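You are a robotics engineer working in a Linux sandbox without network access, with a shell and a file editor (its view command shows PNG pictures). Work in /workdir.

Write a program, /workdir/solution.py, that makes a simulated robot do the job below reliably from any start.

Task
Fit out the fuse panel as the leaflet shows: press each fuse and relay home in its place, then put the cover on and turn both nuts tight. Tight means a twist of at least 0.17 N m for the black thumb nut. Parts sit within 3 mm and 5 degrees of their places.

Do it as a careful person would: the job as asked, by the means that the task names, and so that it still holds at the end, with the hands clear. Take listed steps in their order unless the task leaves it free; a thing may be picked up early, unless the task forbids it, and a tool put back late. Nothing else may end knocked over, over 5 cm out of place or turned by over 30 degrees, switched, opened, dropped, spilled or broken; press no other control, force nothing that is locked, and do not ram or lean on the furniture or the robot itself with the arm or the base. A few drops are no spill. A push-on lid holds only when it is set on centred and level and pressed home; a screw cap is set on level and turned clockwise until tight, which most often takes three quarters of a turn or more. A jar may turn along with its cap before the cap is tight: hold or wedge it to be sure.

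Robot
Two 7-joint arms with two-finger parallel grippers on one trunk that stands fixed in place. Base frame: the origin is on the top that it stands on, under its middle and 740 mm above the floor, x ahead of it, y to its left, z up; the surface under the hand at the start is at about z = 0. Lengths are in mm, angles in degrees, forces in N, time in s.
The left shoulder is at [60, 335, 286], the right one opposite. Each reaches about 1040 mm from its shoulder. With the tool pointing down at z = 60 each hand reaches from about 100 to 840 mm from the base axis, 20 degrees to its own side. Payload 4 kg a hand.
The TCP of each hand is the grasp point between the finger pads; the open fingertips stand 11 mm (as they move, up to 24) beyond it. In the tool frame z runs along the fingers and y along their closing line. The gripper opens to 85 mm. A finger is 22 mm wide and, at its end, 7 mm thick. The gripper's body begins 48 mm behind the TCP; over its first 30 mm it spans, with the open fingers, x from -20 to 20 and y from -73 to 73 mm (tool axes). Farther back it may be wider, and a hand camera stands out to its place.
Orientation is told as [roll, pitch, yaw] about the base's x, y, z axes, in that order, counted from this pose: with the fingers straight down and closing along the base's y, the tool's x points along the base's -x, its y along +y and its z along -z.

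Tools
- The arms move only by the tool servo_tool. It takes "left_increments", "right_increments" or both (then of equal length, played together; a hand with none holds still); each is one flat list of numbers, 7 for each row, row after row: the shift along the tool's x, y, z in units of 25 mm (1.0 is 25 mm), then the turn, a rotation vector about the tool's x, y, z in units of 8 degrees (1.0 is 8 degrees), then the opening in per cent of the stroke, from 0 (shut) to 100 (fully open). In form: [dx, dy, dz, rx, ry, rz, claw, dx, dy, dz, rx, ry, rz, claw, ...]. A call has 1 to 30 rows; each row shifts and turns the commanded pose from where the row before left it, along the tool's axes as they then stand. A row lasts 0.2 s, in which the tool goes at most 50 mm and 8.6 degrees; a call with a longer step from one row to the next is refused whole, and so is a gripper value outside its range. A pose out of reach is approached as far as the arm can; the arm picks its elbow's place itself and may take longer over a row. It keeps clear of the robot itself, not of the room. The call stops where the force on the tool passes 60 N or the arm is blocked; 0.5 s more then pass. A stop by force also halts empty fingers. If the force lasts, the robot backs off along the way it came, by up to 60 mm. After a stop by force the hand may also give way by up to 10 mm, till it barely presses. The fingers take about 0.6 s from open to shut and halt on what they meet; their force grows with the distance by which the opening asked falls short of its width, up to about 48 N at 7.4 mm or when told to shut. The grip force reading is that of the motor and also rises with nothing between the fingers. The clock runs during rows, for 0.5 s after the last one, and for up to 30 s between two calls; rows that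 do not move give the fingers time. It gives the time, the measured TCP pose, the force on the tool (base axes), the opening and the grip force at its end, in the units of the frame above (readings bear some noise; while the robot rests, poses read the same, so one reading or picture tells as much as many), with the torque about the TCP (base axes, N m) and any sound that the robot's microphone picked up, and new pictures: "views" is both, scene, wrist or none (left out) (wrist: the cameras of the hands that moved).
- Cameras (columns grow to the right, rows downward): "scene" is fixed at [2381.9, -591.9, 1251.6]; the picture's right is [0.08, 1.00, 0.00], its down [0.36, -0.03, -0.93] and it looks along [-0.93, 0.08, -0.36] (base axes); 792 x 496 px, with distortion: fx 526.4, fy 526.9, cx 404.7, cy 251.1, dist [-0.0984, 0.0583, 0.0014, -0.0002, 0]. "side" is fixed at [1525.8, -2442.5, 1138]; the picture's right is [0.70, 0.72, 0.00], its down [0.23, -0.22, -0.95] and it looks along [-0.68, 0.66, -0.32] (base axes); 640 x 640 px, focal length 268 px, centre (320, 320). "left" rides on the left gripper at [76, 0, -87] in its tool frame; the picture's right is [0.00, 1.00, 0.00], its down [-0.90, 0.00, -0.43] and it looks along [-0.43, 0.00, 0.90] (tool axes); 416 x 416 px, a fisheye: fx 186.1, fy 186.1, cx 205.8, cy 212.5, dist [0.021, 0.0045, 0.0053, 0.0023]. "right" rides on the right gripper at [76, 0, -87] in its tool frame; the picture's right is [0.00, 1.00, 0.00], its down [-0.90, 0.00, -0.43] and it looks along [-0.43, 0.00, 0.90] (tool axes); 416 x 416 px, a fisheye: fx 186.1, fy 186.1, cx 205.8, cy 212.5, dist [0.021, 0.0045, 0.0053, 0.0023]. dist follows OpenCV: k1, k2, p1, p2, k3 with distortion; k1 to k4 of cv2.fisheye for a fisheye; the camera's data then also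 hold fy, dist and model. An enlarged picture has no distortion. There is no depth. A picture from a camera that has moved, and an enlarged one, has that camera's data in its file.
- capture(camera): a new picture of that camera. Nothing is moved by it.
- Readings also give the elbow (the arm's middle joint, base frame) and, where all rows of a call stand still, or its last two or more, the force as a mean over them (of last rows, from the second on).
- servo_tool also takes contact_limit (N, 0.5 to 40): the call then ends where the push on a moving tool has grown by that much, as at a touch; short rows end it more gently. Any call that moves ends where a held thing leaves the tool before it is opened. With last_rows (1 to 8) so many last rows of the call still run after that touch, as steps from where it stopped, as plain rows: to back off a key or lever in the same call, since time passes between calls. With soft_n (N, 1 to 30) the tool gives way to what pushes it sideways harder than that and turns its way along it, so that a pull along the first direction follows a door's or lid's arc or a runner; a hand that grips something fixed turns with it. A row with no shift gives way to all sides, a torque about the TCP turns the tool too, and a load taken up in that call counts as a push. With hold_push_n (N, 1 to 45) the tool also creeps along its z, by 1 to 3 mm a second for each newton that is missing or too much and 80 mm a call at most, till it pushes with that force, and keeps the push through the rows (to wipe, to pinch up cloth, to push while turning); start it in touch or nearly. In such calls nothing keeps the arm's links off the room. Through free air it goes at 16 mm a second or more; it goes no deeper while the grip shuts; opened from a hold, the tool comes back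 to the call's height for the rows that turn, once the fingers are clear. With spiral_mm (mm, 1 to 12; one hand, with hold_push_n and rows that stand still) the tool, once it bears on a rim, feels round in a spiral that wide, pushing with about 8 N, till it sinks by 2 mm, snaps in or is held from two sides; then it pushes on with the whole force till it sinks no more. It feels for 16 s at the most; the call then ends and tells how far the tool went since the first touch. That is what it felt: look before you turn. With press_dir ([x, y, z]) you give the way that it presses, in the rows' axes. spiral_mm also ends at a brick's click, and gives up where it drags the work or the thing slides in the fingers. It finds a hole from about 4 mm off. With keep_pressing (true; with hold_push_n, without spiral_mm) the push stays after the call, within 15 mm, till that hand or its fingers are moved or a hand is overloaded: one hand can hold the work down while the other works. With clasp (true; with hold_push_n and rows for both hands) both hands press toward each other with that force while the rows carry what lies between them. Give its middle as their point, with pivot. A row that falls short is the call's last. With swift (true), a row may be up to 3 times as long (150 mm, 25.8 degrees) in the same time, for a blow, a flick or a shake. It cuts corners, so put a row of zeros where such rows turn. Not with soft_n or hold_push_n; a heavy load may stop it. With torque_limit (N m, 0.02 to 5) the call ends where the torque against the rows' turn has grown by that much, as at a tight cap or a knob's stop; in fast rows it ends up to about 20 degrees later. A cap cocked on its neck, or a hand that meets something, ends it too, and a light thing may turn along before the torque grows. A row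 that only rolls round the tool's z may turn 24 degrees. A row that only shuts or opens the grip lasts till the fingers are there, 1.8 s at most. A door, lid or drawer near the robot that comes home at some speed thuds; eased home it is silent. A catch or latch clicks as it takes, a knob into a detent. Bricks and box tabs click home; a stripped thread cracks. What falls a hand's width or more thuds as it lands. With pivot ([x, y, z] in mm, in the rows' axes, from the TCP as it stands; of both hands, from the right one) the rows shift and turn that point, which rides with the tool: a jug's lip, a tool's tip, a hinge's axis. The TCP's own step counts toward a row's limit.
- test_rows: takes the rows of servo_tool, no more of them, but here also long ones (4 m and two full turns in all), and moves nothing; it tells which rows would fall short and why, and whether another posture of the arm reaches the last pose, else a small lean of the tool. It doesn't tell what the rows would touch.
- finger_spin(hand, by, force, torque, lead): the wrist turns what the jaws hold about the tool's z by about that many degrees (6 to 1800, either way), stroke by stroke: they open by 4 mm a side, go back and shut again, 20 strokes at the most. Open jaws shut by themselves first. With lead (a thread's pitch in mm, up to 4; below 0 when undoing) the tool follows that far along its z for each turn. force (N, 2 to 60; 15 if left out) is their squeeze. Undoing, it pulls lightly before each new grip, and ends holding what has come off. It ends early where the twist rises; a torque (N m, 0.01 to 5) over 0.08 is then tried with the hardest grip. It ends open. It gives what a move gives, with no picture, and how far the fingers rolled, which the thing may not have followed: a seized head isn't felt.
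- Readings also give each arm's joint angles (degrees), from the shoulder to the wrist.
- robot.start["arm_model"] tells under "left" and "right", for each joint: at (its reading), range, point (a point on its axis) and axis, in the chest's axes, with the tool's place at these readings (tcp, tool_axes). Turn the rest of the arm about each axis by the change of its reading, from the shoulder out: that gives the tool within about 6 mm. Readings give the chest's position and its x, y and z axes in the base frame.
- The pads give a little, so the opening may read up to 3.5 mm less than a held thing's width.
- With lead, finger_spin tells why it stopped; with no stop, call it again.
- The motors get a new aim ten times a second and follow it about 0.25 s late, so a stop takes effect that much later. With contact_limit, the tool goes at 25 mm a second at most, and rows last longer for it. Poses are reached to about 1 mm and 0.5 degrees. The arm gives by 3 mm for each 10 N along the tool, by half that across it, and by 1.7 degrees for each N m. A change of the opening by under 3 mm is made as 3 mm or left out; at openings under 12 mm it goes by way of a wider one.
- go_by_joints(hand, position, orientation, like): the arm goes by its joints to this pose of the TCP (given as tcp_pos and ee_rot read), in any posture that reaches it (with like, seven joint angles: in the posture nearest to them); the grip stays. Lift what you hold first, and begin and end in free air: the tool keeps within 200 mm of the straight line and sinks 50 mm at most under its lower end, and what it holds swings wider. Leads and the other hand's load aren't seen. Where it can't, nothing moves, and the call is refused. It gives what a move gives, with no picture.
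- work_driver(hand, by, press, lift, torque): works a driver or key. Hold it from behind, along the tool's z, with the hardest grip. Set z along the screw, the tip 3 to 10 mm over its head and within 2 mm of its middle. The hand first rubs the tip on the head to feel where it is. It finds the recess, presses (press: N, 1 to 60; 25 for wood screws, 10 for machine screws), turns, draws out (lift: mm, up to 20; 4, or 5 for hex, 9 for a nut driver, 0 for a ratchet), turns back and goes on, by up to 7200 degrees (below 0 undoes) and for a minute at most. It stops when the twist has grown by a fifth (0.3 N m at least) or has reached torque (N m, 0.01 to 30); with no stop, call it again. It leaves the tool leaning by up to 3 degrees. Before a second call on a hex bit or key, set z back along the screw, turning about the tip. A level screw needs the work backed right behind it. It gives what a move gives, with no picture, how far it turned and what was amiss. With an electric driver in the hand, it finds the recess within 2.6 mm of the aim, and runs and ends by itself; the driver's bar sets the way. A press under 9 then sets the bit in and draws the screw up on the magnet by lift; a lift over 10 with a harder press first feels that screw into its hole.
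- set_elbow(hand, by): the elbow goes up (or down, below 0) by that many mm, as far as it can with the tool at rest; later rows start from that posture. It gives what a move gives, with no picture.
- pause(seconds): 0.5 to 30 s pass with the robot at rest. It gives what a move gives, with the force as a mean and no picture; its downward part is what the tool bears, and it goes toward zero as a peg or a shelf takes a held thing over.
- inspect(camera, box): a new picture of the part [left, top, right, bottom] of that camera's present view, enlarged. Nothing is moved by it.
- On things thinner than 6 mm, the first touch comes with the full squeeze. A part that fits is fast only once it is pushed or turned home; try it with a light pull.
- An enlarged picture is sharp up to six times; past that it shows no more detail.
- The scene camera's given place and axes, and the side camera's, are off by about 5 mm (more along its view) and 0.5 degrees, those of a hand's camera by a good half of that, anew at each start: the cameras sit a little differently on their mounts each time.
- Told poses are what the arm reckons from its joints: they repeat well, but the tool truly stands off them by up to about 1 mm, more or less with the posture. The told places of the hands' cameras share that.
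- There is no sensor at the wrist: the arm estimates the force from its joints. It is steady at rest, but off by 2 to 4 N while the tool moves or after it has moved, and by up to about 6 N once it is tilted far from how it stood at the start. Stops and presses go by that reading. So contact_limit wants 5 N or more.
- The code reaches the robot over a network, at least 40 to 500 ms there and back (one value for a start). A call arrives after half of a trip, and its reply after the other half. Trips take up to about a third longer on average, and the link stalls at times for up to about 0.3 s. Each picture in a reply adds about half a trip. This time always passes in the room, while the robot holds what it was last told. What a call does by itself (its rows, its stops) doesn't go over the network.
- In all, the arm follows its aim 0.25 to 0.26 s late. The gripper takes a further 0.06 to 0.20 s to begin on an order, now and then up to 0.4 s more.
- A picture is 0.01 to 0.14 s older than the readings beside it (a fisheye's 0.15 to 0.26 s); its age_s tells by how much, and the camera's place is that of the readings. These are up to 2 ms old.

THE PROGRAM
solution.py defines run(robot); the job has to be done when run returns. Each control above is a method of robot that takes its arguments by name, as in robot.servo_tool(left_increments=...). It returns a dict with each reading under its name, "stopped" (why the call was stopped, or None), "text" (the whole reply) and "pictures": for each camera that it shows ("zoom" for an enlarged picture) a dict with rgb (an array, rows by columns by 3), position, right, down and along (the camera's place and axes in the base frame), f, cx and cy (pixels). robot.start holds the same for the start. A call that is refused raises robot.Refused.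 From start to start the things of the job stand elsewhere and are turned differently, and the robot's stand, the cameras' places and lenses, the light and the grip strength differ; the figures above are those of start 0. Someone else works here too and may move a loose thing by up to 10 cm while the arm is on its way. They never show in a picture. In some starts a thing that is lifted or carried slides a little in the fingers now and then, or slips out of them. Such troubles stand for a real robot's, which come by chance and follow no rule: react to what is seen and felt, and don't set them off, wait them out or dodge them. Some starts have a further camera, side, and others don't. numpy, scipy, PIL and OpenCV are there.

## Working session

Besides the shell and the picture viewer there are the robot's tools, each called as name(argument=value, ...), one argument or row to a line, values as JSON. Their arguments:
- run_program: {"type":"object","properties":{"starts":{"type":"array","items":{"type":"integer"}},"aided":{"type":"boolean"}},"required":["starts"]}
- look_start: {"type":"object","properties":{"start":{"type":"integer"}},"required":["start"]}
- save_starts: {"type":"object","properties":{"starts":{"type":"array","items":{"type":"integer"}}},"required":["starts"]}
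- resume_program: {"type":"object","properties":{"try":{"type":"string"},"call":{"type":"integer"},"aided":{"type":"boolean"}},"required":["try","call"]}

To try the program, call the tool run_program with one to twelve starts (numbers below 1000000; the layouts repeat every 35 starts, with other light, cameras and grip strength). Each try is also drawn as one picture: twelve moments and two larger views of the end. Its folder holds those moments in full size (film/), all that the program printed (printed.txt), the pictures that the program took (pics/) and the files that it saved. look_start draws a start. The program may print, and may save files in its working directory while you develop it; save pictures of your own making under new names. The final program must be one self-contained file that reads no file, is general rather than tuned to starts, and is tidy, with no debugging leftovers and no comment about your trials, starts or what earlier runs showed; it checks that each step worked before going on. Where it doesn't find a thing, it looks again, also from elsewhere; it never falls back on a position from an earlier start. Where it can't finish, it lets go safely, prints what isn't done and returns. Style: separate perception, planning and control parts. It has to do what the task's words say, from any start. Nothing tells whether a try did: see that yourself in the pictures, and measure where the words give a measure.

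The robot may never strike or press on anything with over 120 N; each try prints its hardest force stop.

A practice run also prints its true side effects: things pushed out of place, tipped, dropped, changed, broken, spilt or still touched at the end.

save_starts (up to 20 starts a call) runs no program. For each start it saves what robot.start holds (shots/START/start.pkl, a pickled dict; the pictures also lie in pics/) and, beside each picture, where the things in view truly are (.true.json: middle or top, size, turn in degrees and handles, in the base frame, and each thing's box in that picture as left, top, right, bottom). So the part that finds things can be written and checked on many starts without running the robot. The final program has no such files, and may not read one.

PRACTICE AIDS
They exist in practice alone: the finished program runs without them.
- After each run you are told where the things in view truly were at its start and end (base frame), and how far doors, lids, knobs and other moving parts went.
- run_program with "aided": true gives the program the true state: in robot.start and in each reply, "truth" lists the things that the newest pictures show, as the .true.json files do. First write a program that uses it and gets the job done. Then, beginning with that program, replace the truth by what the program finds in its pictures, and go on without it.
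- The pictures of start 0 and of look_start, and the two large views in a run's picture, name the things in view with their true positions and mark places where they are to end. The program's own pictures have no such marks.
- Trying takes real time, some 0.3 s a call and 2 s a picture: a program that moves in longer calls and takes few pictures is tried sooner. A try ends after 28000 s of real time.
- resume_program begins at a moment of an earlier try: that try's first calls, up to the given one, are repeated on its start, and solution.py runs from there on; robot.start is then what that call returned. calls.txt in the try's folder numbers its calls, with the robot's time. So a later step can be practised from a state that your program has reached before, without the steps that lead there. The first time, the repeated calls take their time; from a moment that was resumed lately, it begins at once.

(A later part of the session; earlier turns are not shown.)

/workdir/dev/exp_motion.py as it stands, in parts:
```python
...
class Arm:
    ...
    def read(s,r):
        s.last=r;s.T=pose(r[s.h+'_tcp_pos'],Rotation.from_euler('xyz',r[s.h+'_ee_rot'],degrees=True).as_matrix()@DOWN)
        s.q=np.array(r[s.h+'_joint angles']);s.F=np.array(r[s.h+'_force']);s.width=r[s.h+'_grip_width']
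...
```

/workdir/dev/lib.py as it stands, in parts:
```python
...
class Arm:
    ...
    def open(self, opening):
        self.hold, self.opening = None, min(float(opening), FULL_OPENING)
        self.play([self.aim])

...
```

```bash
cd /workdir; cat dev/dbg.py; cat tmp/exp.py; cat tmp/t7.py; cat dev/build.sh dev/res.py dev/s.py dev/l.sh dev/ed.py
```

```text
# ---------------------------------------------------------------- development only
import pickle, time, builtins, traceback
_log = open('log.txt', 'w')
np.set_printoptions(precision=2, suppress=True, linewidth=200)
_state = dict(t=0, n=0, calls=0, t0=time.time())
def log(*a): builtins.print(f"[{_state['t']:.0f}s c{_state['calls']}]", *a, file=_log, flush=True)
_note, _look = Arm.note, Arm.look
def _note2(self, reply):
    _note(self, reply); _state['t'] = reply['t']; _state['calls'] += reply is not self.robot.start
    ex = [l[:230] for l in reply['text'].split('\n') if l and not l.startswith(('left_', 'right_', 'chest', 't:')) and 'joints allow' not in l]
    if ex and reply is not self.robot.start: log('   TEXT', self.side, ex)
def _look2(self, target, radius):
    v = _look(self, target, radius); _state['calls'] += 1; v.n = _state['n']; _state['n'] += 1
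    with open('views.pkl', 'ab') as f: pickle.dump(dict(n=v.n, T=v.T, f=v.f, centre=v.centre, grey=self.grey, side=self.side, tool=self.T, target=np.array(target), radius=radius, width=self.width), f)
    return v
Arm.note, Arm.look = _note2, _look2
def keep(tag, **k):
    with open('events.pkl', 'ab') as f: pickle.dump(dict(tag=tag, **k), f)
_init = Arm.__init__
def _init2(self, robot, side):
    if side not in robot.start['pictures']: robot.start['pictures'][side] = robot.capture(camera=side)['pictures'][side]; _state['calls'] += 1
    _init(self, robot, side)
Arm.__init__ = _init2
def print(*a): log('PRINT', *a)
def _fmt(x):
    if isinstance(x, Arm): return x.side[0].upper()
    if isinstance(x, Thing): return f"<{x.kind.name} {x.T[:3,3].round(1)} up{x.T[2,:3]} s={x.score:.2f}>"
    if isinstance(x, Kind): return x.name
    if isinstance(x, Hold): return f"hold{x.T[:3,3].round(1)}z{x.T[:3,2]}w{x.width}"
    if isinstance(x, np.ndarray): return str(x[:3, 3].round(1)) if x.shape == (4, 4) else str(x.round(1)) if x.size < 8 else '..'
    if isinstance(x, (list, tuple)): return '..'
    return f'{x:.1f}' if isinstance(x, float) else str(x)
def _trace(cls, name, before=False):
    f = getattr(cls, name)
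    def g(self, *a, **k):
        if before: log(name.upper(), *map(_fmt, a))
        r = f(self, *a, **k)
        if not before: log('  ', name, *map(_fmt, a), '->', _fmt(r), *((_fmt(self), self.T[:3, 3].round(1), 'F', self.force, 'w', self.width) if cls is Arm else ()))
        return r
    setattr(cls, name, g)
for _n in ('pick', 'set_down', 'hand_over', 'plug_in', 'recover', 'survey', 'look_round', 'put_cover', 'screw_on', 'drag'):
    if hasattr(Job, _n): _trace(Job, _n, True)
for _n in ('feel', 'feel_round', 'shut', 'settle'): _trace(Arm, _n)
_SHAPES = [k.form.shape for k in LEAFLET] + [k.form.socket for k in LEAFLET] + [PANEL]
_refine, _locate, _calibrate, _fit = refine, locate, calibrate, Job.fit
def refine(shape, colour, T, views, slack, axes=np.eye(3), twins=spins(1)):
    S, s = _refine(shape, colour, T, views, slack, axes, twins)
    log('   refine v', views[0].n, difference(S, T) @ np.kron(np.eye(2), axes), f'{s:.2f}')
    keep('refine', shape=_SHAPES.index(shape), colour=colour, T=T, views=[v.n for v in views], slack=slack, axes=axes, twins=twins, S=S, s=s)
    return S, s
def locate(thing, views):
    r = _locate(thing, views); log('   locate v', views[0].n, f'{thing.score:.2f}', thing.T[:2, 3].round(), _fmt(r))
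    keep('locate', shape=LEAFLET.index(thing.kind), T=thing.T, views=[v.n for v in views], S=r.T, s=r.score); return r
def calibrate(views, panel):
    m, P, e = _calibrate(views, panel); log('cal', difference(m, np.eye(4)), P[:3, 3], f'{heading(P[:3, 0]):.2f} {e:.2f}'); return m, P, e
def _dump(job):
    f = lambda L: [(LEAFLET.index(t.kind), t.T, t.score) for t in L]
    return dict(arms=[(a.mount, a.base, a.grey, a.aim, a.opening) for a in job.arms], panel=job.scene.panel, leaflet=job.scene.leaflet, sighted=f(job.scene.sighted), seated=f(job.scene.seated))
def _restore(job, d):
    f = lambda L: [Thing(LEAFLET[k], T, s) for k, T, s in L]
    for a, v in zip(job.arms, d['arms']): a.mount, a.base, a.grey, a.aim, a.opening = v; a.T = a.base @ a.T
    job.scene = Scene(d['panel'], d['leaflet'], f(d['sighted']), f(d['seated'])); job.surveys = 1
def _fit2(self, kind, seat):
    log('==== FIT', kind.name, seat[:3, 3].round(1), f"real {time.time() - _state['t0']:.0f}", *(a.joints.round() for a in self.arms)); keep('state', calls=_state['calls'], **_dump(self))
    return _fit(self, kind, seat)
Job.fit = _fit2
_run = run
def run(robot):
    try: _run(robot)
    except BaseException:
        log(traceback.format_exc()); builtins.print(traceback.format_exc()[-80:])
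_travel = Job.travel
def _travel2(self, arm, goals):
    try: return _travel(self, arm, goals)
    except Setback as e:
        keep('travel', msg=str(e), side=arm.side, goals=goals, now=[(a.T, a.joints, a.width, a.hold and (LEAFLET.index(a.hold.kind), a.hold.T, a.hold.width)) for a in self.arms], **_dump(self)); raise
Job.travel = _travel2
_survey = Job.survey
def _survey2(self):
    if self.surveys > 3: raise SystemExit('too many surveys')
    _survey(self)
Job.survey = _survey2
def screw_on(self, arm, seat):
    seat = self.offer(arm, seat); robot = arm.robot
    arm.feel(-15 * Z, 6)
    def st(tag): log(tag, f'z {(arm.T @ h.T - seat)[2, 3]:.1f} yaw {heading(arm.T[:3, 0]):.0f}', arm.T[:2, 3], 'F', arm.force, 'M', arm.torque, 'w', arm.width)
    def where():
        v = arm.look(seat[:3, 3], 26); refine(NUT.shape, 'black', shifted(seat, 5 * Z), [v], [.3, .3, 5, 1, 1, .1])
    h = arm.hold; st('touch'); base = arm.aim; where()
    arm.play([arm.aim @ pose(R=turn(Z, -a)) for a in (7, 14, 21, 28)]); st('back')
    arm.hold = None
    for i in range(70):
        arm.call(robot.finger_spin, hand=arm.side, by=56, force=15, torque=0.25, lead=1.0); st('spun'); txt = arm.text
        arm.aim = arm.T; arm.opening = 32
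        arm.move(shifted(base, -Z * min(i, 7)) @ pose(R=turn(Z, -28)))
        if i % 6 == 0: where()
        if 'tight' in txt or 'twist' in txt: break
    where(); arm.move(shifted(arm.T, 60 * Z)); where()
    raise SystemExit
Job.screw_on = screw_on
def run2(robot):
    job = Job(robot); _restore(job, STATE)
    for kind in LEAFLET[-2:]:
        job.fit(kind, (job.scene.panel @ kind.seats)[-1])
_run = run2
ATTEMPTS = 2
import sys,pickle,time;sys.path.insert(0,'/workdir/dev')
from lib import *
import u,multiprocessing as mp
F=pickle.load(open('tmp/found.pkl','rb'));PL=pickle.load(open('tmp/panels.pkl','rb'))
class Rb: start=pickle.load(open('/workdir/shots/0/start.pkl','rb'))
def one(s):
    job=Job(Rb);o=[]
    c=[t for t in u.truth(s) if 'cover' in t['name']][0]
    job.scene=sc=Scene(*PL[s],[Thing(LEAFLET[-2],pose((*c['centre'][:2],59),tool_axes(c['yaw'])),1)]+[Thing(LEAFLET[k],shifted(T,4*Z*(k==10)),v) for k,T,v in F[s] if T[2,3]<17])
    for k in LEAFLET:
        for th,seat in zip(sc.loose(k),sc.panel@k.seats):
            t=time.time();g=None
            def detour(n,h):
                a=job.arms[n];return 8*(not(h.upright and a.serves(seat) or h.passable and job.other(a).serves(seat)))
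            for i,(n,T,op,h) in enumerate(itertools.islice(grasps(th,[a.chain for a in job.arms],sc.obstacles(th),detour),60)):
                if job.can_stand(job.arms[n],T@pose(-60*Z),op): g=1;break
            q=place(inverse(sc.panel),th.T[:3,3]).round().astype(int)
            if g is None: o.append(f'NONE {k.name}{q}');pickle.dump((s,LEAFLET.index(k),th.T,sc.obstacles(th)),open(f'tmp/none/{s}_{len(o)}.pkl','wb'))
            elif k.form in (COVER,NUT): pass
            elif detour(n,h): o.append(f'det {k.colour} w{h.width:.0f}')
            if time.time()-t>5: o.append(f'{time.time()-t:.0f}s')
            sc.sighted.remove(th);sc.seated.append(Thing(k,seat))
    return f'{s}: '+'; '.join(o)
if __name__=='__main__':
    with mp.Pool(2) as p: print('\n'.join(p.map(one,range(35))))
#!/bin/sh
# usage: build.sh out [extra files]
cd /workdir; out=$1; shift; cat dev/src/*.py "$@" > $out
"""res.py RUN index [extra files]: builds solution.py that resumes from the index-th saved state"""
import sys,os,pickle;sys.path.insert(0,'/workdir/dev')
from v import *
R=Run(sys.argv[1]);S=[e for e in R.events if e['tag']=='state'][int(sys.argv[2])]
open('/workdir/tmp/state.py','w').write(f"STATE = pickle.loads({pickle.dumps(S)!r})\ndef _run(robot):\n    job = Job(robot); _restore(job, STATE); job.work()\n")
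os.system('/workdir/dev/build.sh solution.py dev/dbg.py tmp/state.py '+' '.join(sys.argv[3:]));print(R.d,'call',S['calls'])
"""summary of runs: s.py 017 [start]"""
import sys,glob,re
for d in sorted(glob.glob(f'/workdir/runs/{sys.argv[1]}_start{sys.argv[2] if len(sys.argv)>2 else "*"}'),key=lambda d:int(re.findall(r'start(\d+)',d)[0])):
    L=open(d+'/log.txt').read().split('\n');o=[];cur='prep'
    for l in L:
        t=l[1:l.find(']')]
        if '==== FIT' in l: cur=l.split('FIT ')[1].split(' [')[0];o.append('.')
        elif 'PRINT' in l: o.append(f"\n   [{t}|{cur}] {l.split('PRINT ')[1].replace('Setback: ','')[:110]}")
        elif 'SET_DOWN' in l: o.append('d')
        elif 'SURVEY' in l: o.append('S')
        elif 'LOOK_ROUND' in l: o.append('l')
        elif 'feel_round' in l: o.append('@')
        elif ' DRAG' in l: o.append('g')
        elif 'heard' in l and not re.search(r"heard: snap'",l): o.append('<'+t+' '+re.search(r"heard: ([^']*)",l)[1]+'>')
        elif re.match(r'\S*(Error|Setback)',l): o.append('\n   !!'+l[:150])
    print(d.split('/')[-1],[l for l in L if l.startswith('[')][-1].split(']')[0]+']',''.join(o)[:900])
#!/bin/sh
# l.sh RUN from_time to_time : compact log
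awk -v a=${2:-0} -v b=${3:-99999} '/^\[/{t=substr($1,2)+0} t>=a&&t<=b' /workdir/runs/$1/log.txt | grep -v -E '^    |^ \[|TEXT [a-z]* \["stopped in row.*as was asked' | sed -E 's/, "stopped in row.*//; s/settle (\[[^]]*\]).*/settle \1/; s/ +/ /g; s/\[ /[/g; s/-?0\. /0 /g' | cut -c1-${4:-170}
def sub(f,*pairs):
    f='/workdir/dev/src/'+f+'.py' if '/' not in f else f
    s=open(f).read()
    for a,b in zip(pairs[::2],pairs[1::2]):
        if isinstance(a,tuple):
            assert s.count(a[0])==1,(s.count(a[0]),a[0]);i=s.index(a[0]);j=s.index(a[1],i+1) if a[1] else len(s);s=s[:i]+b+s[j:]
        else:
            assert s.count(a)==1,(s.count(a),a);s=s.replace(a,b)
    open(f,'w').write(s)
```

```bash
cd /workdir && python - <<'E'
s=open('tmp/exp.py').read()
s=s[:s.index('def run2')]+"ATTEMPTS = 3\n"
open('tmp/exp2.py','w').write(s)
E
dev/build.sh solution.py dev/dbg.py tmp/exp2.py; dev/build.sh dev/lib.py; python -c "import solution"; cat dev/v.py | head -50
```

```text
"""Run viewer: R=Run('015_start0'); R.view(n); R.events; R.show([n,...]) draws views with their fitted overlays"""
import sys,os,glob,pickle,cv2,numpy as np
sys.path.insert(0,'/workdir/dev')
import lib
from lib import *
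from u import draw, edgeim
def many(f):
    o=[]
    if not os.path.exists(f): return o
    with open(f,'rb') as h:
        while True:
            try: o.append(pickle.load(h))
            except (EOFError, pickle.UnpicklingError): return o
SHAPES=[k.form.shape for k in LEAFLET]+[k.form.socket for k in LEAFLET] + [PANEL]
def mont(ims,cols,out='/workdir/tmp/a.png'):
    h=max(i.shape[0] for i in ims);w=max(i.shape[1] for i in ims);rows=-(-len(ims)//cols)
    o=np.zeros((rows*h,min(cols,len(ims))*w,3),np.uint8)
    for k,i in enumerate(ims): o[k//cols*h:k//cols*h+i.shape[0],k%cols*w:k%cols*w+i.shape[1]]=i
    if os.path.exists(out): os.remove(out)
    cv2.imwrite(out,o)
class Run:
    def __init__(s,d):
        s.d=glob.glob(f'/workdir/runs/*{d}')[-1] if not d.startswith('/') else d
        s.views=many(s.d+'/views.pkl');s.events=many(s.d+'/events.pkl')
        s.files=sorted(glob.glob(s.d+'/pics/*_zoom.png'),key=lambda f:int(os.path.basename(f).split('_')[0]))
        s.files=s.files[len(s.files)-len(s.views):]
    def view(s,n):
        v=s.views[n];r=View(dict(rgb=cv2.imread(s.files[n])[:,:,::-1],f=v['f'],cx=v['centre'][0],cy=v['centre'][1]),v['T'],v['grey']);r.n=n;return r
    def pic(s,n,scale=.7,overlay=True):
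        ev=[e for e in s.events if n in e.get('views',[])] if overlay else []
        return draw(s.view(n),[(SHAPES[e['shape']],e['S']) for e in ev],scale,f"{n} "+' '.join(f"{e['s']:.2f}" for e in ev))
    def show(s,ns,scale=.7,cols=4,overlay=True): mont([s.pic(n,scale,overlay) for n in ns],cols)
if __name__=='__main__':
    a=sys.argv;ns=[]
    for x in a[2].split(','):
        p=x.split('-');ns+=range(int(p[0]),int(p[-1])+1)
    Run(a[1]).show(ns,float(a[3]) if len(a)>3 else .7,int(a[4]) if len(a)>4 else 4,len(a)<6)
```

run_program(
  starts=[0,2,6,14],
)

```text
start 0: the program ran to its end; ended at 2034 s after 1027 calls; force stops 0; side effects: none; picture: runs/021_start0/film.png
truly, at the start (base frame, mm): panel cover middle [872.0, -7.0, 34.0], turned -2.0 degrees; yellow blade fuse middle [171.0, 46.0, 4.0], turned 63.0 degrees; yellow blade fuse middle [131.0, -98.0, 4.0], turned 5.0 degrees; yellow blade fuse middle [379.0, 81.0, 4.0], turned -53.0 degrees; yellow blade fuse middle [552.0, 90.0, 4.0], turned -111.0 degrees; green blade fuse middle [313.0, -218.0, 4.0], turned -127.0 degrees; green blade fuse middle [435.0, 51.0, 4.0], turned -5.0 degrees; green blade fuse middle [218.0, 105.0, 4.0], turned -25.0 degrees; orange blade fuse middle [470.0, 12.0, 8.0], turned -180.0 degrees; orange blade fuse middle [300.0, 128.0, 4.0], turned -53.0 degrees; red blade fuse middle [580.0, -250.0, 4.0], turned 2.0 degrees; blue blade fuse middle [545.0, -171.0, 4.0], turned -37.0 degrees; blue blade fuse middle [463.0, 134.0, 4.0], turned 12.0 degrees; brown relay middle [495.0, -261.0, 14.0], turned -140.0 degrees; white relay middle [231.0, 177.0, 14.0], turned -53.0 degrees; black relay middle [258.0, -229.0, 14.0], turned 95.0 degrees
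truly, at the end (base frame, mm): panel cover middle [640.0, -240.0, 34.0], turned 0.0 degrees; yellow blade fuse middle [510.0, -40.0, 28.0], turned -180.0 degrees; yellow blade fuse middle [594.0, -86.0, 28.0], turned -180.0 degrees; yellow blade fuse middle [622.0, -40.0, 28.0], turned -180.0 degrees; yellow blade fuse middle [538.0, -86.0, 29.0], turned -180.0 degrees; green blade fuse middle [566.0, -40.0, 28.0], turned 180.0 degrees; green blade fuse middle [401.0, -207.0, 4.0], turned -23.0 degrees; green blade fuse middle [510.0, -86.0, 28.0], turned -180.0 degrees; orange blade fuse middle [650.0, -86.0, 28.0], turned 180.0 degrees; orange blade fuse middle [-913.0, -1971.0, -736.0], turned 65.0 degrees; red blade fuse middle [566.0, -86.0, 28.0], turned 180.0 degrees; blue blade fuse middle [622.0, -86.0, 28.0], turned 180.0 degrees; blue blade fuse middle [538.0, -40.0, 28.0], turned -180.0 degrees; brown relay middle [514.0, 12.0, 32.0], turned 0.0 degrees; white relay middle [434.0, -73.0, 19.0], turned 115.0 degrees; black relay middle [258.0, -229.0, 14.0], turned 95.0 degrees
^^
  File "solution.py", line 1655, in screw_on
    raise SystemExit
SystemExit

start 2: the program ran to its end; ended at 2945 s after 1356 calls; force stops 0; side effects: fp yellow on the floor; picture: runs/021_start2/film.png
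truly, at the start (base frame, mm): panel cover middle [881.0, -75.0, 34.0], turned -175.0 degrees; yellow blade fuse middle [345.0, 97.0, 4.0], turned 121.0 degrees; yellow blade fuse middle [226.0, -47.0, 4.0], turned 179.0 degrees; yellow blade fuse middle [527.0, -248.0, 4.0], turned -127.0 degrees; yellow blade fuse middle [653.0, -202.0, 4.0], turned -91.0 degrees; green blade fuse middle [166.0, 71.0, 4.0], turned -152.0 degrees; green blade fuse middle [296.0, -144.0, 4.0], turned 23.0 degrees; green blade fuse middle [284.0, -226.0, 4.0], turned 85.0 degrees; orange blade fuse middle [460.0, 122.0, 4.0], turned 105.0 degrees; orange blade fuse middle [157.0, -76.0, 4.0], turned -72.0 degrees; red blade fuse middle [137.0, -19.0, 4.0], turned 147.0 degrees; blue blade fuse middle [534.0, 79.0, 4.0], turned 109.0 degrees; blue blade fuse middle [620.0, 118.0, 4.0], turned -57.0 degrees; brown relay middle [346.0, -261.0, 14.0], turned 80.0 degrees; white relay middle [447.0, -251.0, 14.0], turned -14.0 degrees; black relay middle [196.0, 131.0, 14.0], turned -138.0 degrees
truly, at the end (base frame, mm): panel cover middle [581.0, -39.0, 48.0], turned 0.0 degrees; yellow blade fuse middle [480.0, -1628.0, -725.0], turned 162.0 degrees; yellow blade fuse middle [510.0, -40.0, 28.0], turned -180.0 degrees; yellow blade fuse middle [538.0, -86.0, 28.0], turned -180.0 degrees; yellow blade fuse middle [622.0, -40.0, 28.0], turned 180.0 degrees; green blade fuse middle [566.0, -40.0, 28.0], turned -180.0 degrees; green blade fuse middle [650.0, -40.0, 28.0], turned 180.0 degrees; green blade fuse middle [510.0, -85.0, 31.0], turned 180.0 degrees; orange blade fuse middle [137.0, -61.0, 4.0], turned -97.0 degrees; orange blade fuse middle [594.0, -40.0, 28.0], turned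 -180.0 degrees; red blade fuse middle [400.0, -183.0, 15.0], turned -180.0 degrees; blue blade fuse middle [472.0, -149.0, 4.0], turned -37.0 degrees; blue blade fuse middle [622.0, -86.0, 28.0], turned -180.0 degrees; brown relay middle [402.0, 115.0, 14.0], turned -1.0 degrees; white relay middle [447.0, -251.0, 14.0], turned -14.0 degrees; black relay middle [196.0, 131.0, 14.0], turned -138.0 degrees
^^
  File "solution.py", line 1655, in screw_on
    raise SystemExit
SystemExit

start 6: the program ran to its end; ended at 427 s after 244 calls; force stops 0; side effects: fp relay white is still touched; picture: runs/021_start6/film.png
truly, at the start (base frame, mm): panel cover middle [916.0, 174.0, 34.0], turned 76.0 degrees; yellow blade fuse middle [402.0, -276.0, 4.0], turned -107.0 degrees; yellow blade fuse middle [539.0, -260.0, 4.0], turned -163.0 degrees; yellow blade fuse middle [453.0, 13.0, 8.0], turned 174.0 degrees; yellow blade fuse middle [544.0, -182.0, 4.0], turned -163.0 degrees; green blade fuse middle [177.0, 22.0, 4.0], turned 3.0 degrees; green blade fuse middle [222.0, -45.0, 5.0], turned -180.0 degrees; green blade fuse middle [272.0, 99.0, 4.0], turned -18.0 degrees; orange blade fuse middle [569.0, 101.0, 4.0], turned -34.0 degrees; orange blade fuse middle [458.0, 91.0, 4.0], turned -115.0 degrees; red blade fuse middle [370.0, 94.0, 4.0], turned -159.0 degrees; blue blade fuse middle [220.0, -199.0, 4.0], turned 41.0 degrees; blue blade fuse middle [341.0, -213.0, 4.0], turned 123.0 degrees; brown relay middle [312.0, -308.0, 14.0], turned -106.0 degrees; white relay middle [411.0, -150.0, 14.0], turned 99.0 degrees; black relay middle [495.0, -157.0, 14.0], turned -78.0 degrees
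truly, at the end (base frame, mm): panel cover middle [916.0, 174.0, 34.0], turned 76.0 degrees; yellow blade fuse middle [447.0, -216.0, 4.0], turned -106.0 degrees; yellow blade fuse middle [539.0, -260.0, 4.0], turned -163.0 degrees; yellow blade fuse middle [453.0, 13.0, 8.0], turned 174.0 degrees; yellow blade fuse middle [544.0, -182.0, 4.0], turned -163.0 degrees; green blade fuse middle [177.0, 22.0, 4.0], turned 3.0 degrees; green blade fuse middle [222.0, -45.0, 5.0], turned -180.0 degrees; green blade fuse middle [272.0, 99.0, 4.0], turned -18.0 degrees; orange blade fuse middle [569.0, 101.0, 4.0], turned -34.0 degrees; orange blade fuse middle [458.0, 91.0, 4.0], turned -115.0 degrees; red blade fuse middle [370.0, 94.0, 4.0], turned -159.0 degrees; blue blade fuse middle [220.0, -199.0, 4.0], turned 41.0 degrees; blue blade fuse middle [341.0, -213.0, 4.0], turned 123.0 degrees; brown relay middle [514.0, 12.0, 32.0], turned 0.0 degrees; white relay middle [531.0, -35.0, 361.0], turned -1.0 degrees; black relay middle [495.0, -157.0, 14.0], turned -78.0 degrees

start 14: the program ran to its end; ended at 2677 s after 1339 calls; force stops 0; side effects: none; picture: runs/021_start14/film.png
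truly, at the start (base frame, mm): panel cover middle [823.0, 144.0, 34.0], turned 159.0 degrees; yellow blade fuse middle [531.0, -242.0, 4.0], turned 79.0 degrees; yellow blade fuse middle [384.0, -218.0, 4.0], turned -111.0 degrees; yellow blade fuse middle [465.0, 59.0, 6.0], turned 90.0 degrees; yellow blade fuse middle [484.0, -133.0, 7.0], turned -90.0 degrees; green blade fuse middle [361.0, 91.0, 4.0], turned 135.0 degrees; green blade fuse middle [252.0, 135.0, 4.0], turned 14.0 degrees; green blade fuse middle [442.0, -10.0, 7.0], turned 180.0 degrees; orange blade fuse middle [470.0, 132.0, 4.0], turned 166.0 degrees; orange blade fuse middle [201.0, 112.0, 4.0], turned -93.0 degrees; red blade fuse middle [255.0, -197.0, 4.0], turned -129.0 degrees; blue blade fuse middle [220.0, -83.0, 4.0], turned 153.0 degrees; blue blade fuse middle [615.0, 107.0, 4.0], turned -154.0 degrees; brown relay middle [607.0, 56.0, 16.0], turned 88.0 degrees; white relay middle [166.0, 11.0, 14.0], turned -120.0 degrees; black relay middle [358.0, -289.0, 14.0], turned 165.0 degrees
truly, at the end (base frame, mm): panel cover middle [581.0, -38.0, 48.0], turned -180.0 degrees; yellow blade fuse middle [531.0, -242.0, 4.0], turned 79.0 degrees; yellow blade fuse middle [398.0, 138.0, 15.0], turned -59.0 degrees; yellow blade fuse middle [444.0, -182.0, 4.0], turned -30.0 degrees; yellow blade fuse middle [323.0, 95.0, 4.0], turned 179.0 degrees; green blade fuse middle [566.0, -40.0, 28.0], turned -180.0 degrees; green blade fuse middle [650.0, -40.0, 28.0], turned -180.0 degrees; green blade fuse middle [510.0, -86.0, 28.0], turned 180.0 degrees; orange blade fuse middle [594.0, -40.0, 28.0], turned -180.0 degrees; orange blade fuse middle [650.0, -86.0, 28.0], turned -180.0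 degrees; red blade fuse middle [566.0, -86.0, 28.0], turned -180.0 degrees; blue blade fuse middle [538.0, -40.0, 28.0], turned -180.0 degrees; blue blade fuse middle [622.0, -86.0, 28.0], turned 180.0 degrees; brown relay middle [378.0, -150.0, 14.0], turned -102.0 degrees; white relay middle [558.0, 12.0, 32.0], turned 0.0 degrees; black relay middle [602.0, 12.0, 32.0], turned 0.0 degrees
^^
  File "solution.py", line 1655, in screw_on
    raise SystemExit
SystemExit
```

```bash
cd /workdir && sed -i 's/\[:900\]/[:int(sys.argv[3]) if len(sys.argv)>3 else 1500]/' dev/s.py && python dev/s.py 021 '*' 2600
```

```text
021_start0 [2034s c1016] S..
   [308s c182|white relay] the right arm refused: it found no way there; nothing moved.d
   [309s c183|white relay] the right arm refused: it found no way there; nothing moved.d
   [310s c184|white relay] the right arm refused: it found no way there; nothing moved..
   [310s c184|black relay] the right arm refused: it found no way there; nothing moved.d
   [312s c185|black relay] the right arm refused: it found no way there; nothing moved.d
   [313s c186|black relay] the right arm refused: it found no way there; nothing moved..
   [397s c219|flasher relay] the left arm refused: it found no way there; nothing moved.d
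   [398s c220|flasher relay] the left arm refused: it found no way there; nothing moved.d
   [400s c221|flasher relay] the left arm refused: it found no way there; nothing moved.......
   [898s c497|green fuse] no free way for the left arm.d
   [903s c500|green fuse] no free way for the left arm.d
   [905s c501|green fuse] no free way for the left arm..<977s c525 thud>.
   [1038s c569|orange fuse] the left arm refused: it found no way there; nothing moved.dl
   [1124s c614|orange fuse] no free way for the left arm.d
   [1129s c617|orange fuse] no free way for the left arm..
   [1163s c636|orange fuse] the left arm refused: it found no way there; nothing moved.<1164s c637 thud><1166s c638 thud, thud, thud, thud>dld....d
   [1622s c887|cover] no free way for the left arm.l
   [1625s c889|cover] no free way for the left arm.l
   [1628s c891|cover] no free way for the left arm..
021_start2 [2944s c1354] S.
   [294s c157|brown relay] the brown relay did not go home.d
   [305s c162|brown relay] the left arm fell short by 5 mm and 0 degrees.
   [308s c164|brown relay] the left arm fell short by 58 mm and 0 degrees..
   [308s c164|white relay] no free way for the left arm.
   [310s c166|white relay] the left arm fell short by 60 mm and 0 degrees.
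   [312s c168|white relay] the left arm fell short by 60 mm and 0 degrees..
   [312s c168|black relay] no free way for the left arm.
   [315s c170|black relay] the left arm fell short by 59 mm and 0 degrees.
   [317s c172|black relay] the left arm fell short by 57 mm and 1 degrees..
   [317s c172|flasher relay] no free way for the left arm.
   [320s c174|flasher relay] the left arm fell short by 56 mm and 1 degrees.
   [322s c176|flasher relay] the left arm fell short by 57 mm and 1 degrees..@@
   [436s c231|yellow fuse] the yellow fuse did not go home.dl...
   [806s c414|yellow fuse] the hands met at the hand-over.dl
   [893s c457|yellow fuse] the hands met at the hand-over.
   [898s c460|yellow fuse] the right arm fell short by 5 mm and 0 degrees..<933s c475 thud><941s c476 thud, thud, thud, thud>..
   [1119s c565|green fuse] no free way for the left arm.l@..@
   [1439s c712|orange fuse] the right arm fell short by 59 mm and 1 degrees.dl
   [1528s c752|orange fuse] the hands met at the hand-over.
   [1532s c755|orange fuse] the left arm fell short by 7 mm and 0 degrees..
   [1596s c777|red fuse] the left arm refused: it found no way there; nothing moved.dl@@
   [1745s c850|red fuse] the right arm fell short by 56 mm and 1 degrees.dl
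   [1826s c890|red fuse] the hands met at the hand-over..
   [1826s c890|blue fuse] no free way for the right arm.dl@@
   [1986s c973|blue fuse] the blue fuse did not go home.dl
   [2052s c1007|blue fuse] the left arm refused: it found no way there; nothing moved..<2108s c1036 thud>
   [2110s c1037|blue fuse] the hands met at the hand-over.
   [2114s c1039|blue fuse] the right arm fell short by 5 mm and 0 degrees.dl.d.
021_start6 [427s c242] S..
   [384s c206|white relay] the white relay did not go home.d
   [386s c207|white relay] the left arm refused: it found no way there; nothing moved.d
   [387s c208|white relay] the left arm refused: it found no way there; nothing moved..
   [387s c208|black relay] no free way for the left arm.
   [389s c209|black relay] the left arm fell short by 16 mm and 0 degrees.
   [390s c210|black relay] the left arm fell short by 57 mm and 0 degrees..
   [390s c210|flasher relay] no free way for the left arm.
   [391s c211|flasher relay] the left arm fell short by 58 mm and 0 degrees.
   [392s c212|flasher relay] the left arm fell short by 57 mm and 0 degrees..
   [392s c212|yellow fuse] no free way for the left arm.
   [394s c213|yellow fuse] the left arm fell short by 57 mm and 1 degrees.
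   [395s c214|yellow fuse] the left arm fell short by 57 mm and 0 degrees..
   [395s c214|yellow fuse] no free way for the left arm.
   [396s c215|yellow fuse] the left arm fell short by 57 mm and 1 degrees.
   [397s c216|yellow fuse] the left arm fell short by 57 mm and 0 degrees..
   [397s c216|yellow fuse] no free way for the left arm.
   [398s c217|yellow fuse] the left arm fell short by 57 mm and 0 degrees.
   [399s c218|yellow fuse] the left arm fell short by 57 mm and 1 degrees..
   [399s c218|yellow fuse] no free way for the left arm.
   [401s c219|yellow fuse] the left arm fell short by 57 mm and 0 degrees.
   [402s c220|yellow fuse] the left arm fell short by 57 mm and 1 degrees..
   [402s c220|green fuse] no free way for the left arm.
   [403s c221|green fuse] the left arm fell short by 57 mm and 0 degrees.
   [404s c222|green fuse] the left arm fell short by 56 mm and 0 degrees..
   [404s c222|green fuse] no free way for the left arm.
   [406s c223|green fuse] the left arm fell short by 57 mm and 1 degrees.
   [407s c224|green fuse] the left arm fell short by 57 mm and 0 degrees..
   [407s c224|green fuse] no free way for the left arm.
   [408s c225|green fuse] the left arm fell short by 57 mm and 1 degrees.
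   [409s c226|green fuse] the left arm fell short by 58 mm and 0 degrees..
   [409s c226|orange fuse] no free way for the left arm.
   [411s c227|orange fuse] the left arm fell short by 56 mm and 0 degrees.
   [412s c228|orange fuse] the left arm fell short by 58 mm and 0 degrees..
   [412s c228|orange fuse] no free way for the left arm.
   [413s c229|orange fuse] the left arm fell short by 57 mm and 0 degrees.
   [414s c230|orange fuse] the left arm fell short by 57 mm and 0 degrees..
   [414s c230|red fuse] no free way for the left arm.
   [415s c231|red fu
021_start14 [2677s c1331] S.
   [214s c138|brown relay] no free way for the left arm.d
   [218s c141|brown relay] no free way for the left arm.d
   [220s c142|brown relay] no free way for the left arm..<284s c166 thud>
   [297s c176|white relay] the right arm refused: it found no way there; nothing moved.d
   [298s c177|white relay] the right arm refused: it found no way there; nothing moved.dl..
   [540s c319|flasher relay] no free way for the left arm.d
   [544s c322|flasher relay] no free way for the left arm.d
   [546s c323|flasher relay] no free way for the left arm..
   [600s c347|yellow fuse] the right arm fell short by 4 mm and 0 degrees.d
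   [607s c351|yellow fuse] the left arm refused: it found no way there; nothing moved.d
   [608s c352|yellow fuse] the left arm refused: it found no way there; nothing moved..d
   [696s c405|yellow fuse] the hands met at the hand-over.dl
   [799s c469|yellow fuse] the left arm fell short by 5 mm and 0 degrees.
   [800s c470|yellow fuse] the left arm fell short by 6 mm and 0 degrees..
   [800s c470|yellow fuse] no free way for the left arm.dl
   [820s c476|yellow fuse] no free way for the left arm.l
   [890s c521|yellow fuse] the left arm refused: it found no way there; nothing moved..
   [890s c521|yellow fuse] no free way for the left arm.d
   [893s c523|yellow fuse] the left arm refused: it found no way there; nothing moved.d
   [894s c524|yellow fuse] the left arm refused: it found no way there; nothing moved..
   [925s c540|green fuse] the left jaws shut to 0.0 mm on the green fuse.l
   [963s c566|green fuse] the left arm refused: it found no way there; nothing moved.dl.d.....l..d.
   [2002s c1113|thumb nut] the right arm fell short by 4 mm and 1 degrees.
   [2004s c1115|thumb nut] the right arm fell short by 4 mm and 0 degrees.l
```

```bash
cd /workdir && for s in 2 14; do grep -n -A400 'PUT_COVER' runs/021_start$s/log.txt | cut -d- -f2- | sed -E 's/ +/ /g' | cut -c1-260 | head -34; echo; done
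```

```text
38.5 73. ]
[2358s c1148] TEXT right ['stops so far: 2']
[2359s c1149] TEXT right ['stops so far: 2']
[2359s c1151] refine v 256 [ 0.14 -0.04 0.97 0.09 0.47 0.13] 0.23
[2359s c1151] refine v 256 [ 0.17 -0.05 1.04 0.12 0.39 0.13] 0.24
[2362s c1152] TEXT right ['stops so far: 2']
[2362s c1152] settle [580.4 -39. 104. ] [[ 1.4 -126.1 69.3]
 [ 0.8 125.9 69.7]] -> None R [580.3 -39. 103.3] F [-0.8 1.7 -1.4] w 60.0
[2366s c1153] TEXT right ['stops so far: 2', "stopped in row 14 (right hand): the force on the tool changed by as much as was asked; the commanded pose now lies on the row's line, as far along as the tool got"]
[2366s c1153] feel [ -0. -0. -29.5] 8 -> True R [580.7 -38.8 83.5] F [0.1 1.9 2.2] w 60.0
[2367s c1154] TEXT right ['stops so far: 2']
[2368s c1155] TEXT right ['stops so far: 2']
[2370s c1156] TEXT right ['stops so far: 2']
[2370s c1157] ==== FIT thumb nut [466.4 -38. 28. ] real 2254 [31. 47. 2. 66. -1. 68. 61.] [ 25. 16. 44. 88. -11. 81. 102.]
[2373s c1158] TEXT right ['stops so far: 2']
[2374s c1159] TEXT right ['stops so far: 2']
[2376s c1161] TEXT right ['stops so far: 2']
[2378s c1162] TEXT right ['stops so far: 2']
[2385s c1164] TEXT right ['stops so far: 2']
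[2386s c1165] TEXT right ['stops so far: 2']
[2386s c1166] locate v 259 0.89 [ 815. -213.] <thumb nut [ 815.6 -212.1 10.6] up[ 0. 0. -1.] s=0.76>
[2386s c1166] PICK <thumb nut [ 815.6 -212.1 10.6] up[ 0. 0. -1.] s=0.76> [466.4 -38. 28. ]
[2390s c1167] TEXT right ['stops so far: 2']
[2393s c1168] TEXT right ['stops so far: 2']
[2395s c1169] TEXT right ['stops so far: 2']
[2395s c1170] refine v 262 [-0.04 0.12 -0. 0. 0. 0. ] 0.79
[2397s c1171] TEXT right ['stops so far: 2']
[2397s c1171] settle [ 810. -208.6 41.4] [ 0. 0. 22.5] -> None R [ 810.2 -209. 41.7] F [0.1 1.3 0.1] w 40.0
[2398s c1172] TEXT right ['stops so far: 2']
[2398s c1172] feel [ 2.2 -1.3 -12.1] 8 -> False R [ 812.6 -210.5 29.6] F [-0.7 2.3 3. ] w 40.0
[2400s c1173] TEXT right ['stops so far: 2']
[2400s c1173] shut hold[ 0.3 0. 19.3]z[ 0. -0. 1.]w23.5 -> None R [ 812.3 -209.9 29.5] F [-0.5 2.2 2.9] w 23.6
[2401s c1174] TEXT right ['stops so far: 2']
[2402s c1175] TEXT right ['stops so far: 2']

37.4 73. ]
[1877s c1058] TEXT right ['head pan, tilt: [-2.5, 56.4]']
[1878s c1059] TEXT right ['head pan, tilt: [-2.5, 56.4]']
[1878s c1061] refine v 244 [ 0.4 -0.04 0.92 0.3 -0.31 -0.07] 0.27
[1878s c1061] refine v 244 [ 0.45 -0.04 1.11 0.28 -0.44 -0.09] 0.28
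[1880s c1062] TEXT right ['head pan, tilt: [-2.5, 56.4]']
[1881s c1063] TEXT right ['head pan, tilt: [-2.5, 56.4]']
[1881s c1063] settle [580.2 -38.1 104.4] [[ 0.8 -126.4 69.2]
 [ 1.1 125.5 70.6]] -> None R [580.1 -37.7 104.1] F [ 1.2 0.2 -2. ] w 60.1
[1884s c1064] TEXT right ['head pan, tilt: [-2.5, 56.4]', "stopped in row 14 (right hand): the force on the tool changed by as much as was asked; the commanded pose now lies on the row's line, as far along as the tool got"]
[1884s c1064] feel [ -0. -0. -29.5] 8 -> True R [580.9 -38. 83.7] F [ 1.8 0.2 -2.2] w 60.1
[1885s c1065] TEXT right ['head pan, tilt: [-2.5, 56.4]']
[1886s c1066] TEXT right ['head pan, tilt: [-2.5, 56.4]']
[1887s c1067] TEXT right ['head pan, tilt: [-2.5, 56.4]']
[1887s c1068] ==== FIT thumb nut [466.2 -38.2 28. ] real 1878 [29. 47. -1. 66. 1. 67. 61.] [ 26. 17. 46. 87. -12. 82. -107.]
[1890s c1069] TEXT right ['head pan, tilt: [-2.5, 56.4]']
[1891s c1070] TEXT right ['head pan, tilt: [-2.5, 56.4]']
[1893s c1072] TEXT right ['head pan, tilt: [-2.5, 56.4]']
[1894s c1073] TEXT right ['head pan, tilt: [-2.5, 56.4]']
[1898s c1075] TEXT right ['head pan, tilt: [-2.5, 56.4]']
[1899s c1076] TEXT right ['head pan, tilt: [-2.5, 56.4]']
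[1900s c1077] TEXT right ['head pan, tilt: [-2.5, 56.4]']
[1900s c1078] locate v 247 0.86 [ 591. -228.] <thumb nut [ 590.6 -229.4 9.7] up[-0. 0. -1.] s=0.72>
[1900s c1078] PICK <thumb nut [ 590.6 -229.4 9.7] up[-0. 0. -1.] s=0.72> [466.2 -38.2 28. ]
[1903s c1079] TEXT right ['head pan, tilt: [-2.5, 56.4]']
[1912s c1080] TEXT right ['head pan, tilt: [-2.5, 56.4]']
[1913s c1081] TEXT right ['head pan, tilt: [-2.5, 56.4]']
[1913s c1082] refine v 250 [ 0. -0.46 0. -0. 0. 0. ] 0.69
[1914s c1083] TEXT right ['head pan, tilt: [-2.5, 56.4]']
[1914s c1083] settle [ 590.6 -229.9 41.5] [ 0. 0. 22.7] -> None R [ 590.2 -230.1 41. ] F [2.3 0.1 0.7] w 37.0
[1916s c1084] TEXT right ['head pan, tilt: [-2.5, 56.4]']
[1916s c1084] feel [ -0. -0. -16.8] 8 -> False R [ 590.6 -230.4 23.6] F [ 2.5 -1.1 -0.7] w 37.0
[1917s c1085] TEXT right ['head pan, tilt: [-2.5, 56.4]']
[1917s c1085] shut hold[-0. 0. 13.9]z[ 0. -0. 1.]w23.5 -> None R [ 590.8 -230.4 24.1] F [ 1.6 -1.4 0.1] w 22.8
```

```bash
cd /workdir && dev/l.sh 021_start0 270 312; dev/l.sh 021_start0 380 400; head -c 600 runs/021_start0/calls.txt; sed -n 180,190p runs/021_start0/calls.txt | cut -c1-330
```

```text
[270s c161] refine v 71 [-0.08 -0.02 0 0 0 -0.05] 0.61
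[271s c162] settle [233.9 171.8 55.8]
[273s c163] feel [-4.4 5.9 -27.4] 8 -> False L [229.7 177.6 28.6] F [1. 0.1 -0.6] w 42.4
[275s c164] shut hold[0.1 0 14.9]z[-0.97 0 -0.26]w28.0 -> None L [229.7 177.7 28.6] F [0.9 0.3 -0.5] w 28.1
[276s c165] HAND_OVER L [558. 12. 37.]
[286s c169] refine v 72 [-0.16 0.01 0.7 -0.03 -1.02 0.19] 0.63
[286s c169] refine v 72 [-0.44 0.01 1.11 0.01 -1.02 0.21] 0.63
[295s c172] feel [0.2 20.9 -15.5] 9 -> False R [419.5 -185.4 102.4] F [2.3 0.4 0.7] w 44.7
[296s c173] shut hold[0 0 19.4]z[0 0 1.]w28 -> None R [419.6 -185.6 102.6] F [2.1 1.2 1.4] w 28.1
[299s c177] refine v 73 [-0.15 -0.46 0.36 0.08 0.28 0.03] 0.25
[307s c181] PLUG_IN R [558. 12. 37.]
[308s c182] PRINT Setback: the right arm refused: it found no way there; nothing moved.
[308s c182] RECOVER
[309s c183] SET_DOWN R
[309s c183] PRINT Setback: the right arm refused: it found no way there; nothing moved.
[309s c183] RECOVER
[310s c184] SET_DOWN R
[310s c184] PRINT Setback: the right arm refused: it found no way there; nothing moved.
[310s c184] ==== FIT black relay [602. 12. 37.] real 267 [-28. 30 2. 111. -47. 78. -123.] [-8. 14. 1. 86. 0 80 120.]
[310s c184] PRINT Setback: the right arm refused: it found no way there; nothing moved.
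[310s c184] RECOVER
[312s c185] SET_DOWN R
[312s c185] PRINT Setback: the right arm refused: it found no way there; nothing moved.
[312s c185] RECOVER
[387s c212] feel [0 -18.4 -18.4] 9 -> False L [420.6 -155.4 104.3] F [-0.2 -0.2 -0.9] w 46.8
[389s c213] shut hold[0.1 0 20.3]z[0 0 1.]w30 -> None L [420.5 -155.2 104.2] F [0 -1.4 1.6] w 29.9
[392s c217] refine v 79 [0.2 0.13 0.69 0.09 0.02 -0.38] 0.65
[397s c219] PLUG_IN L [646. 11.9 40.8]
[397s c219] PRINT Setback: the left arm refused: it found no way there; nothing moved.
[397s c219] RECOVER
[398s c220] SET_DOWN L
[398s c220] PRINT Setback: the left arm refused: it found no way there; nothing moved.
[398s c220] RECOVER
[400s c221] SET_DOWN L
[400s c221] PRINT Setback: the left arm refused: it found no way there; nothing moved.
[400s c221] ==== FIT yellow fuse [510 -40 34.8] real 346 [-5. 14. 4. 86. -1. 80 -34.] [46. 31. 28. 112. -80 55. -144.]
1 1.0 s servo_tool
2 1.8 s servo_tool
3 4.2 s go_by_joints
4 6.6 s go_by_joints
5 7.7 s pause
6 7.8 s inspect
7 10.2 s go_by_joints
8 11.3 s pause
9 11.4 s inspect
10 12.7 s go_by_joints
11 13.8 s pause
12 13.9 s inspect
13 18.6 s go_by_joints
14 19.7 s pause
15 19.8 s inspect
16 25.2 s go_by_joints
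17 26.3 s pause
18 26.4 s inspect
19 31.7 s go_by_joints
20 32.8 s pause
21 33.0 s inspect
22 36.7 s go_by_joints
23 39.5 s go_by_joints
24 40.7 s pause
25 40.8 s inspect
26 44.9 s go_by_joints
27 46.0 s pause
28 46.1 s inspect
29 47.5 s go_by_joints
30 48.6 s pause
31 48.8 s inspect
32 53.5 s go_b180 306.1 s go_by_joints
181 306.9 s servo_tool
182 307.9 s servo_tool
183 309.2 s servo_tool
184 310.4 s servo_tool
185 311.9 s servo_tool
186 313.3 s servo_tool
187 324.7 s go_by_joints
188 325.8 s pause
189 325.9 s inspect
190 329.8 s go_by_joints
```

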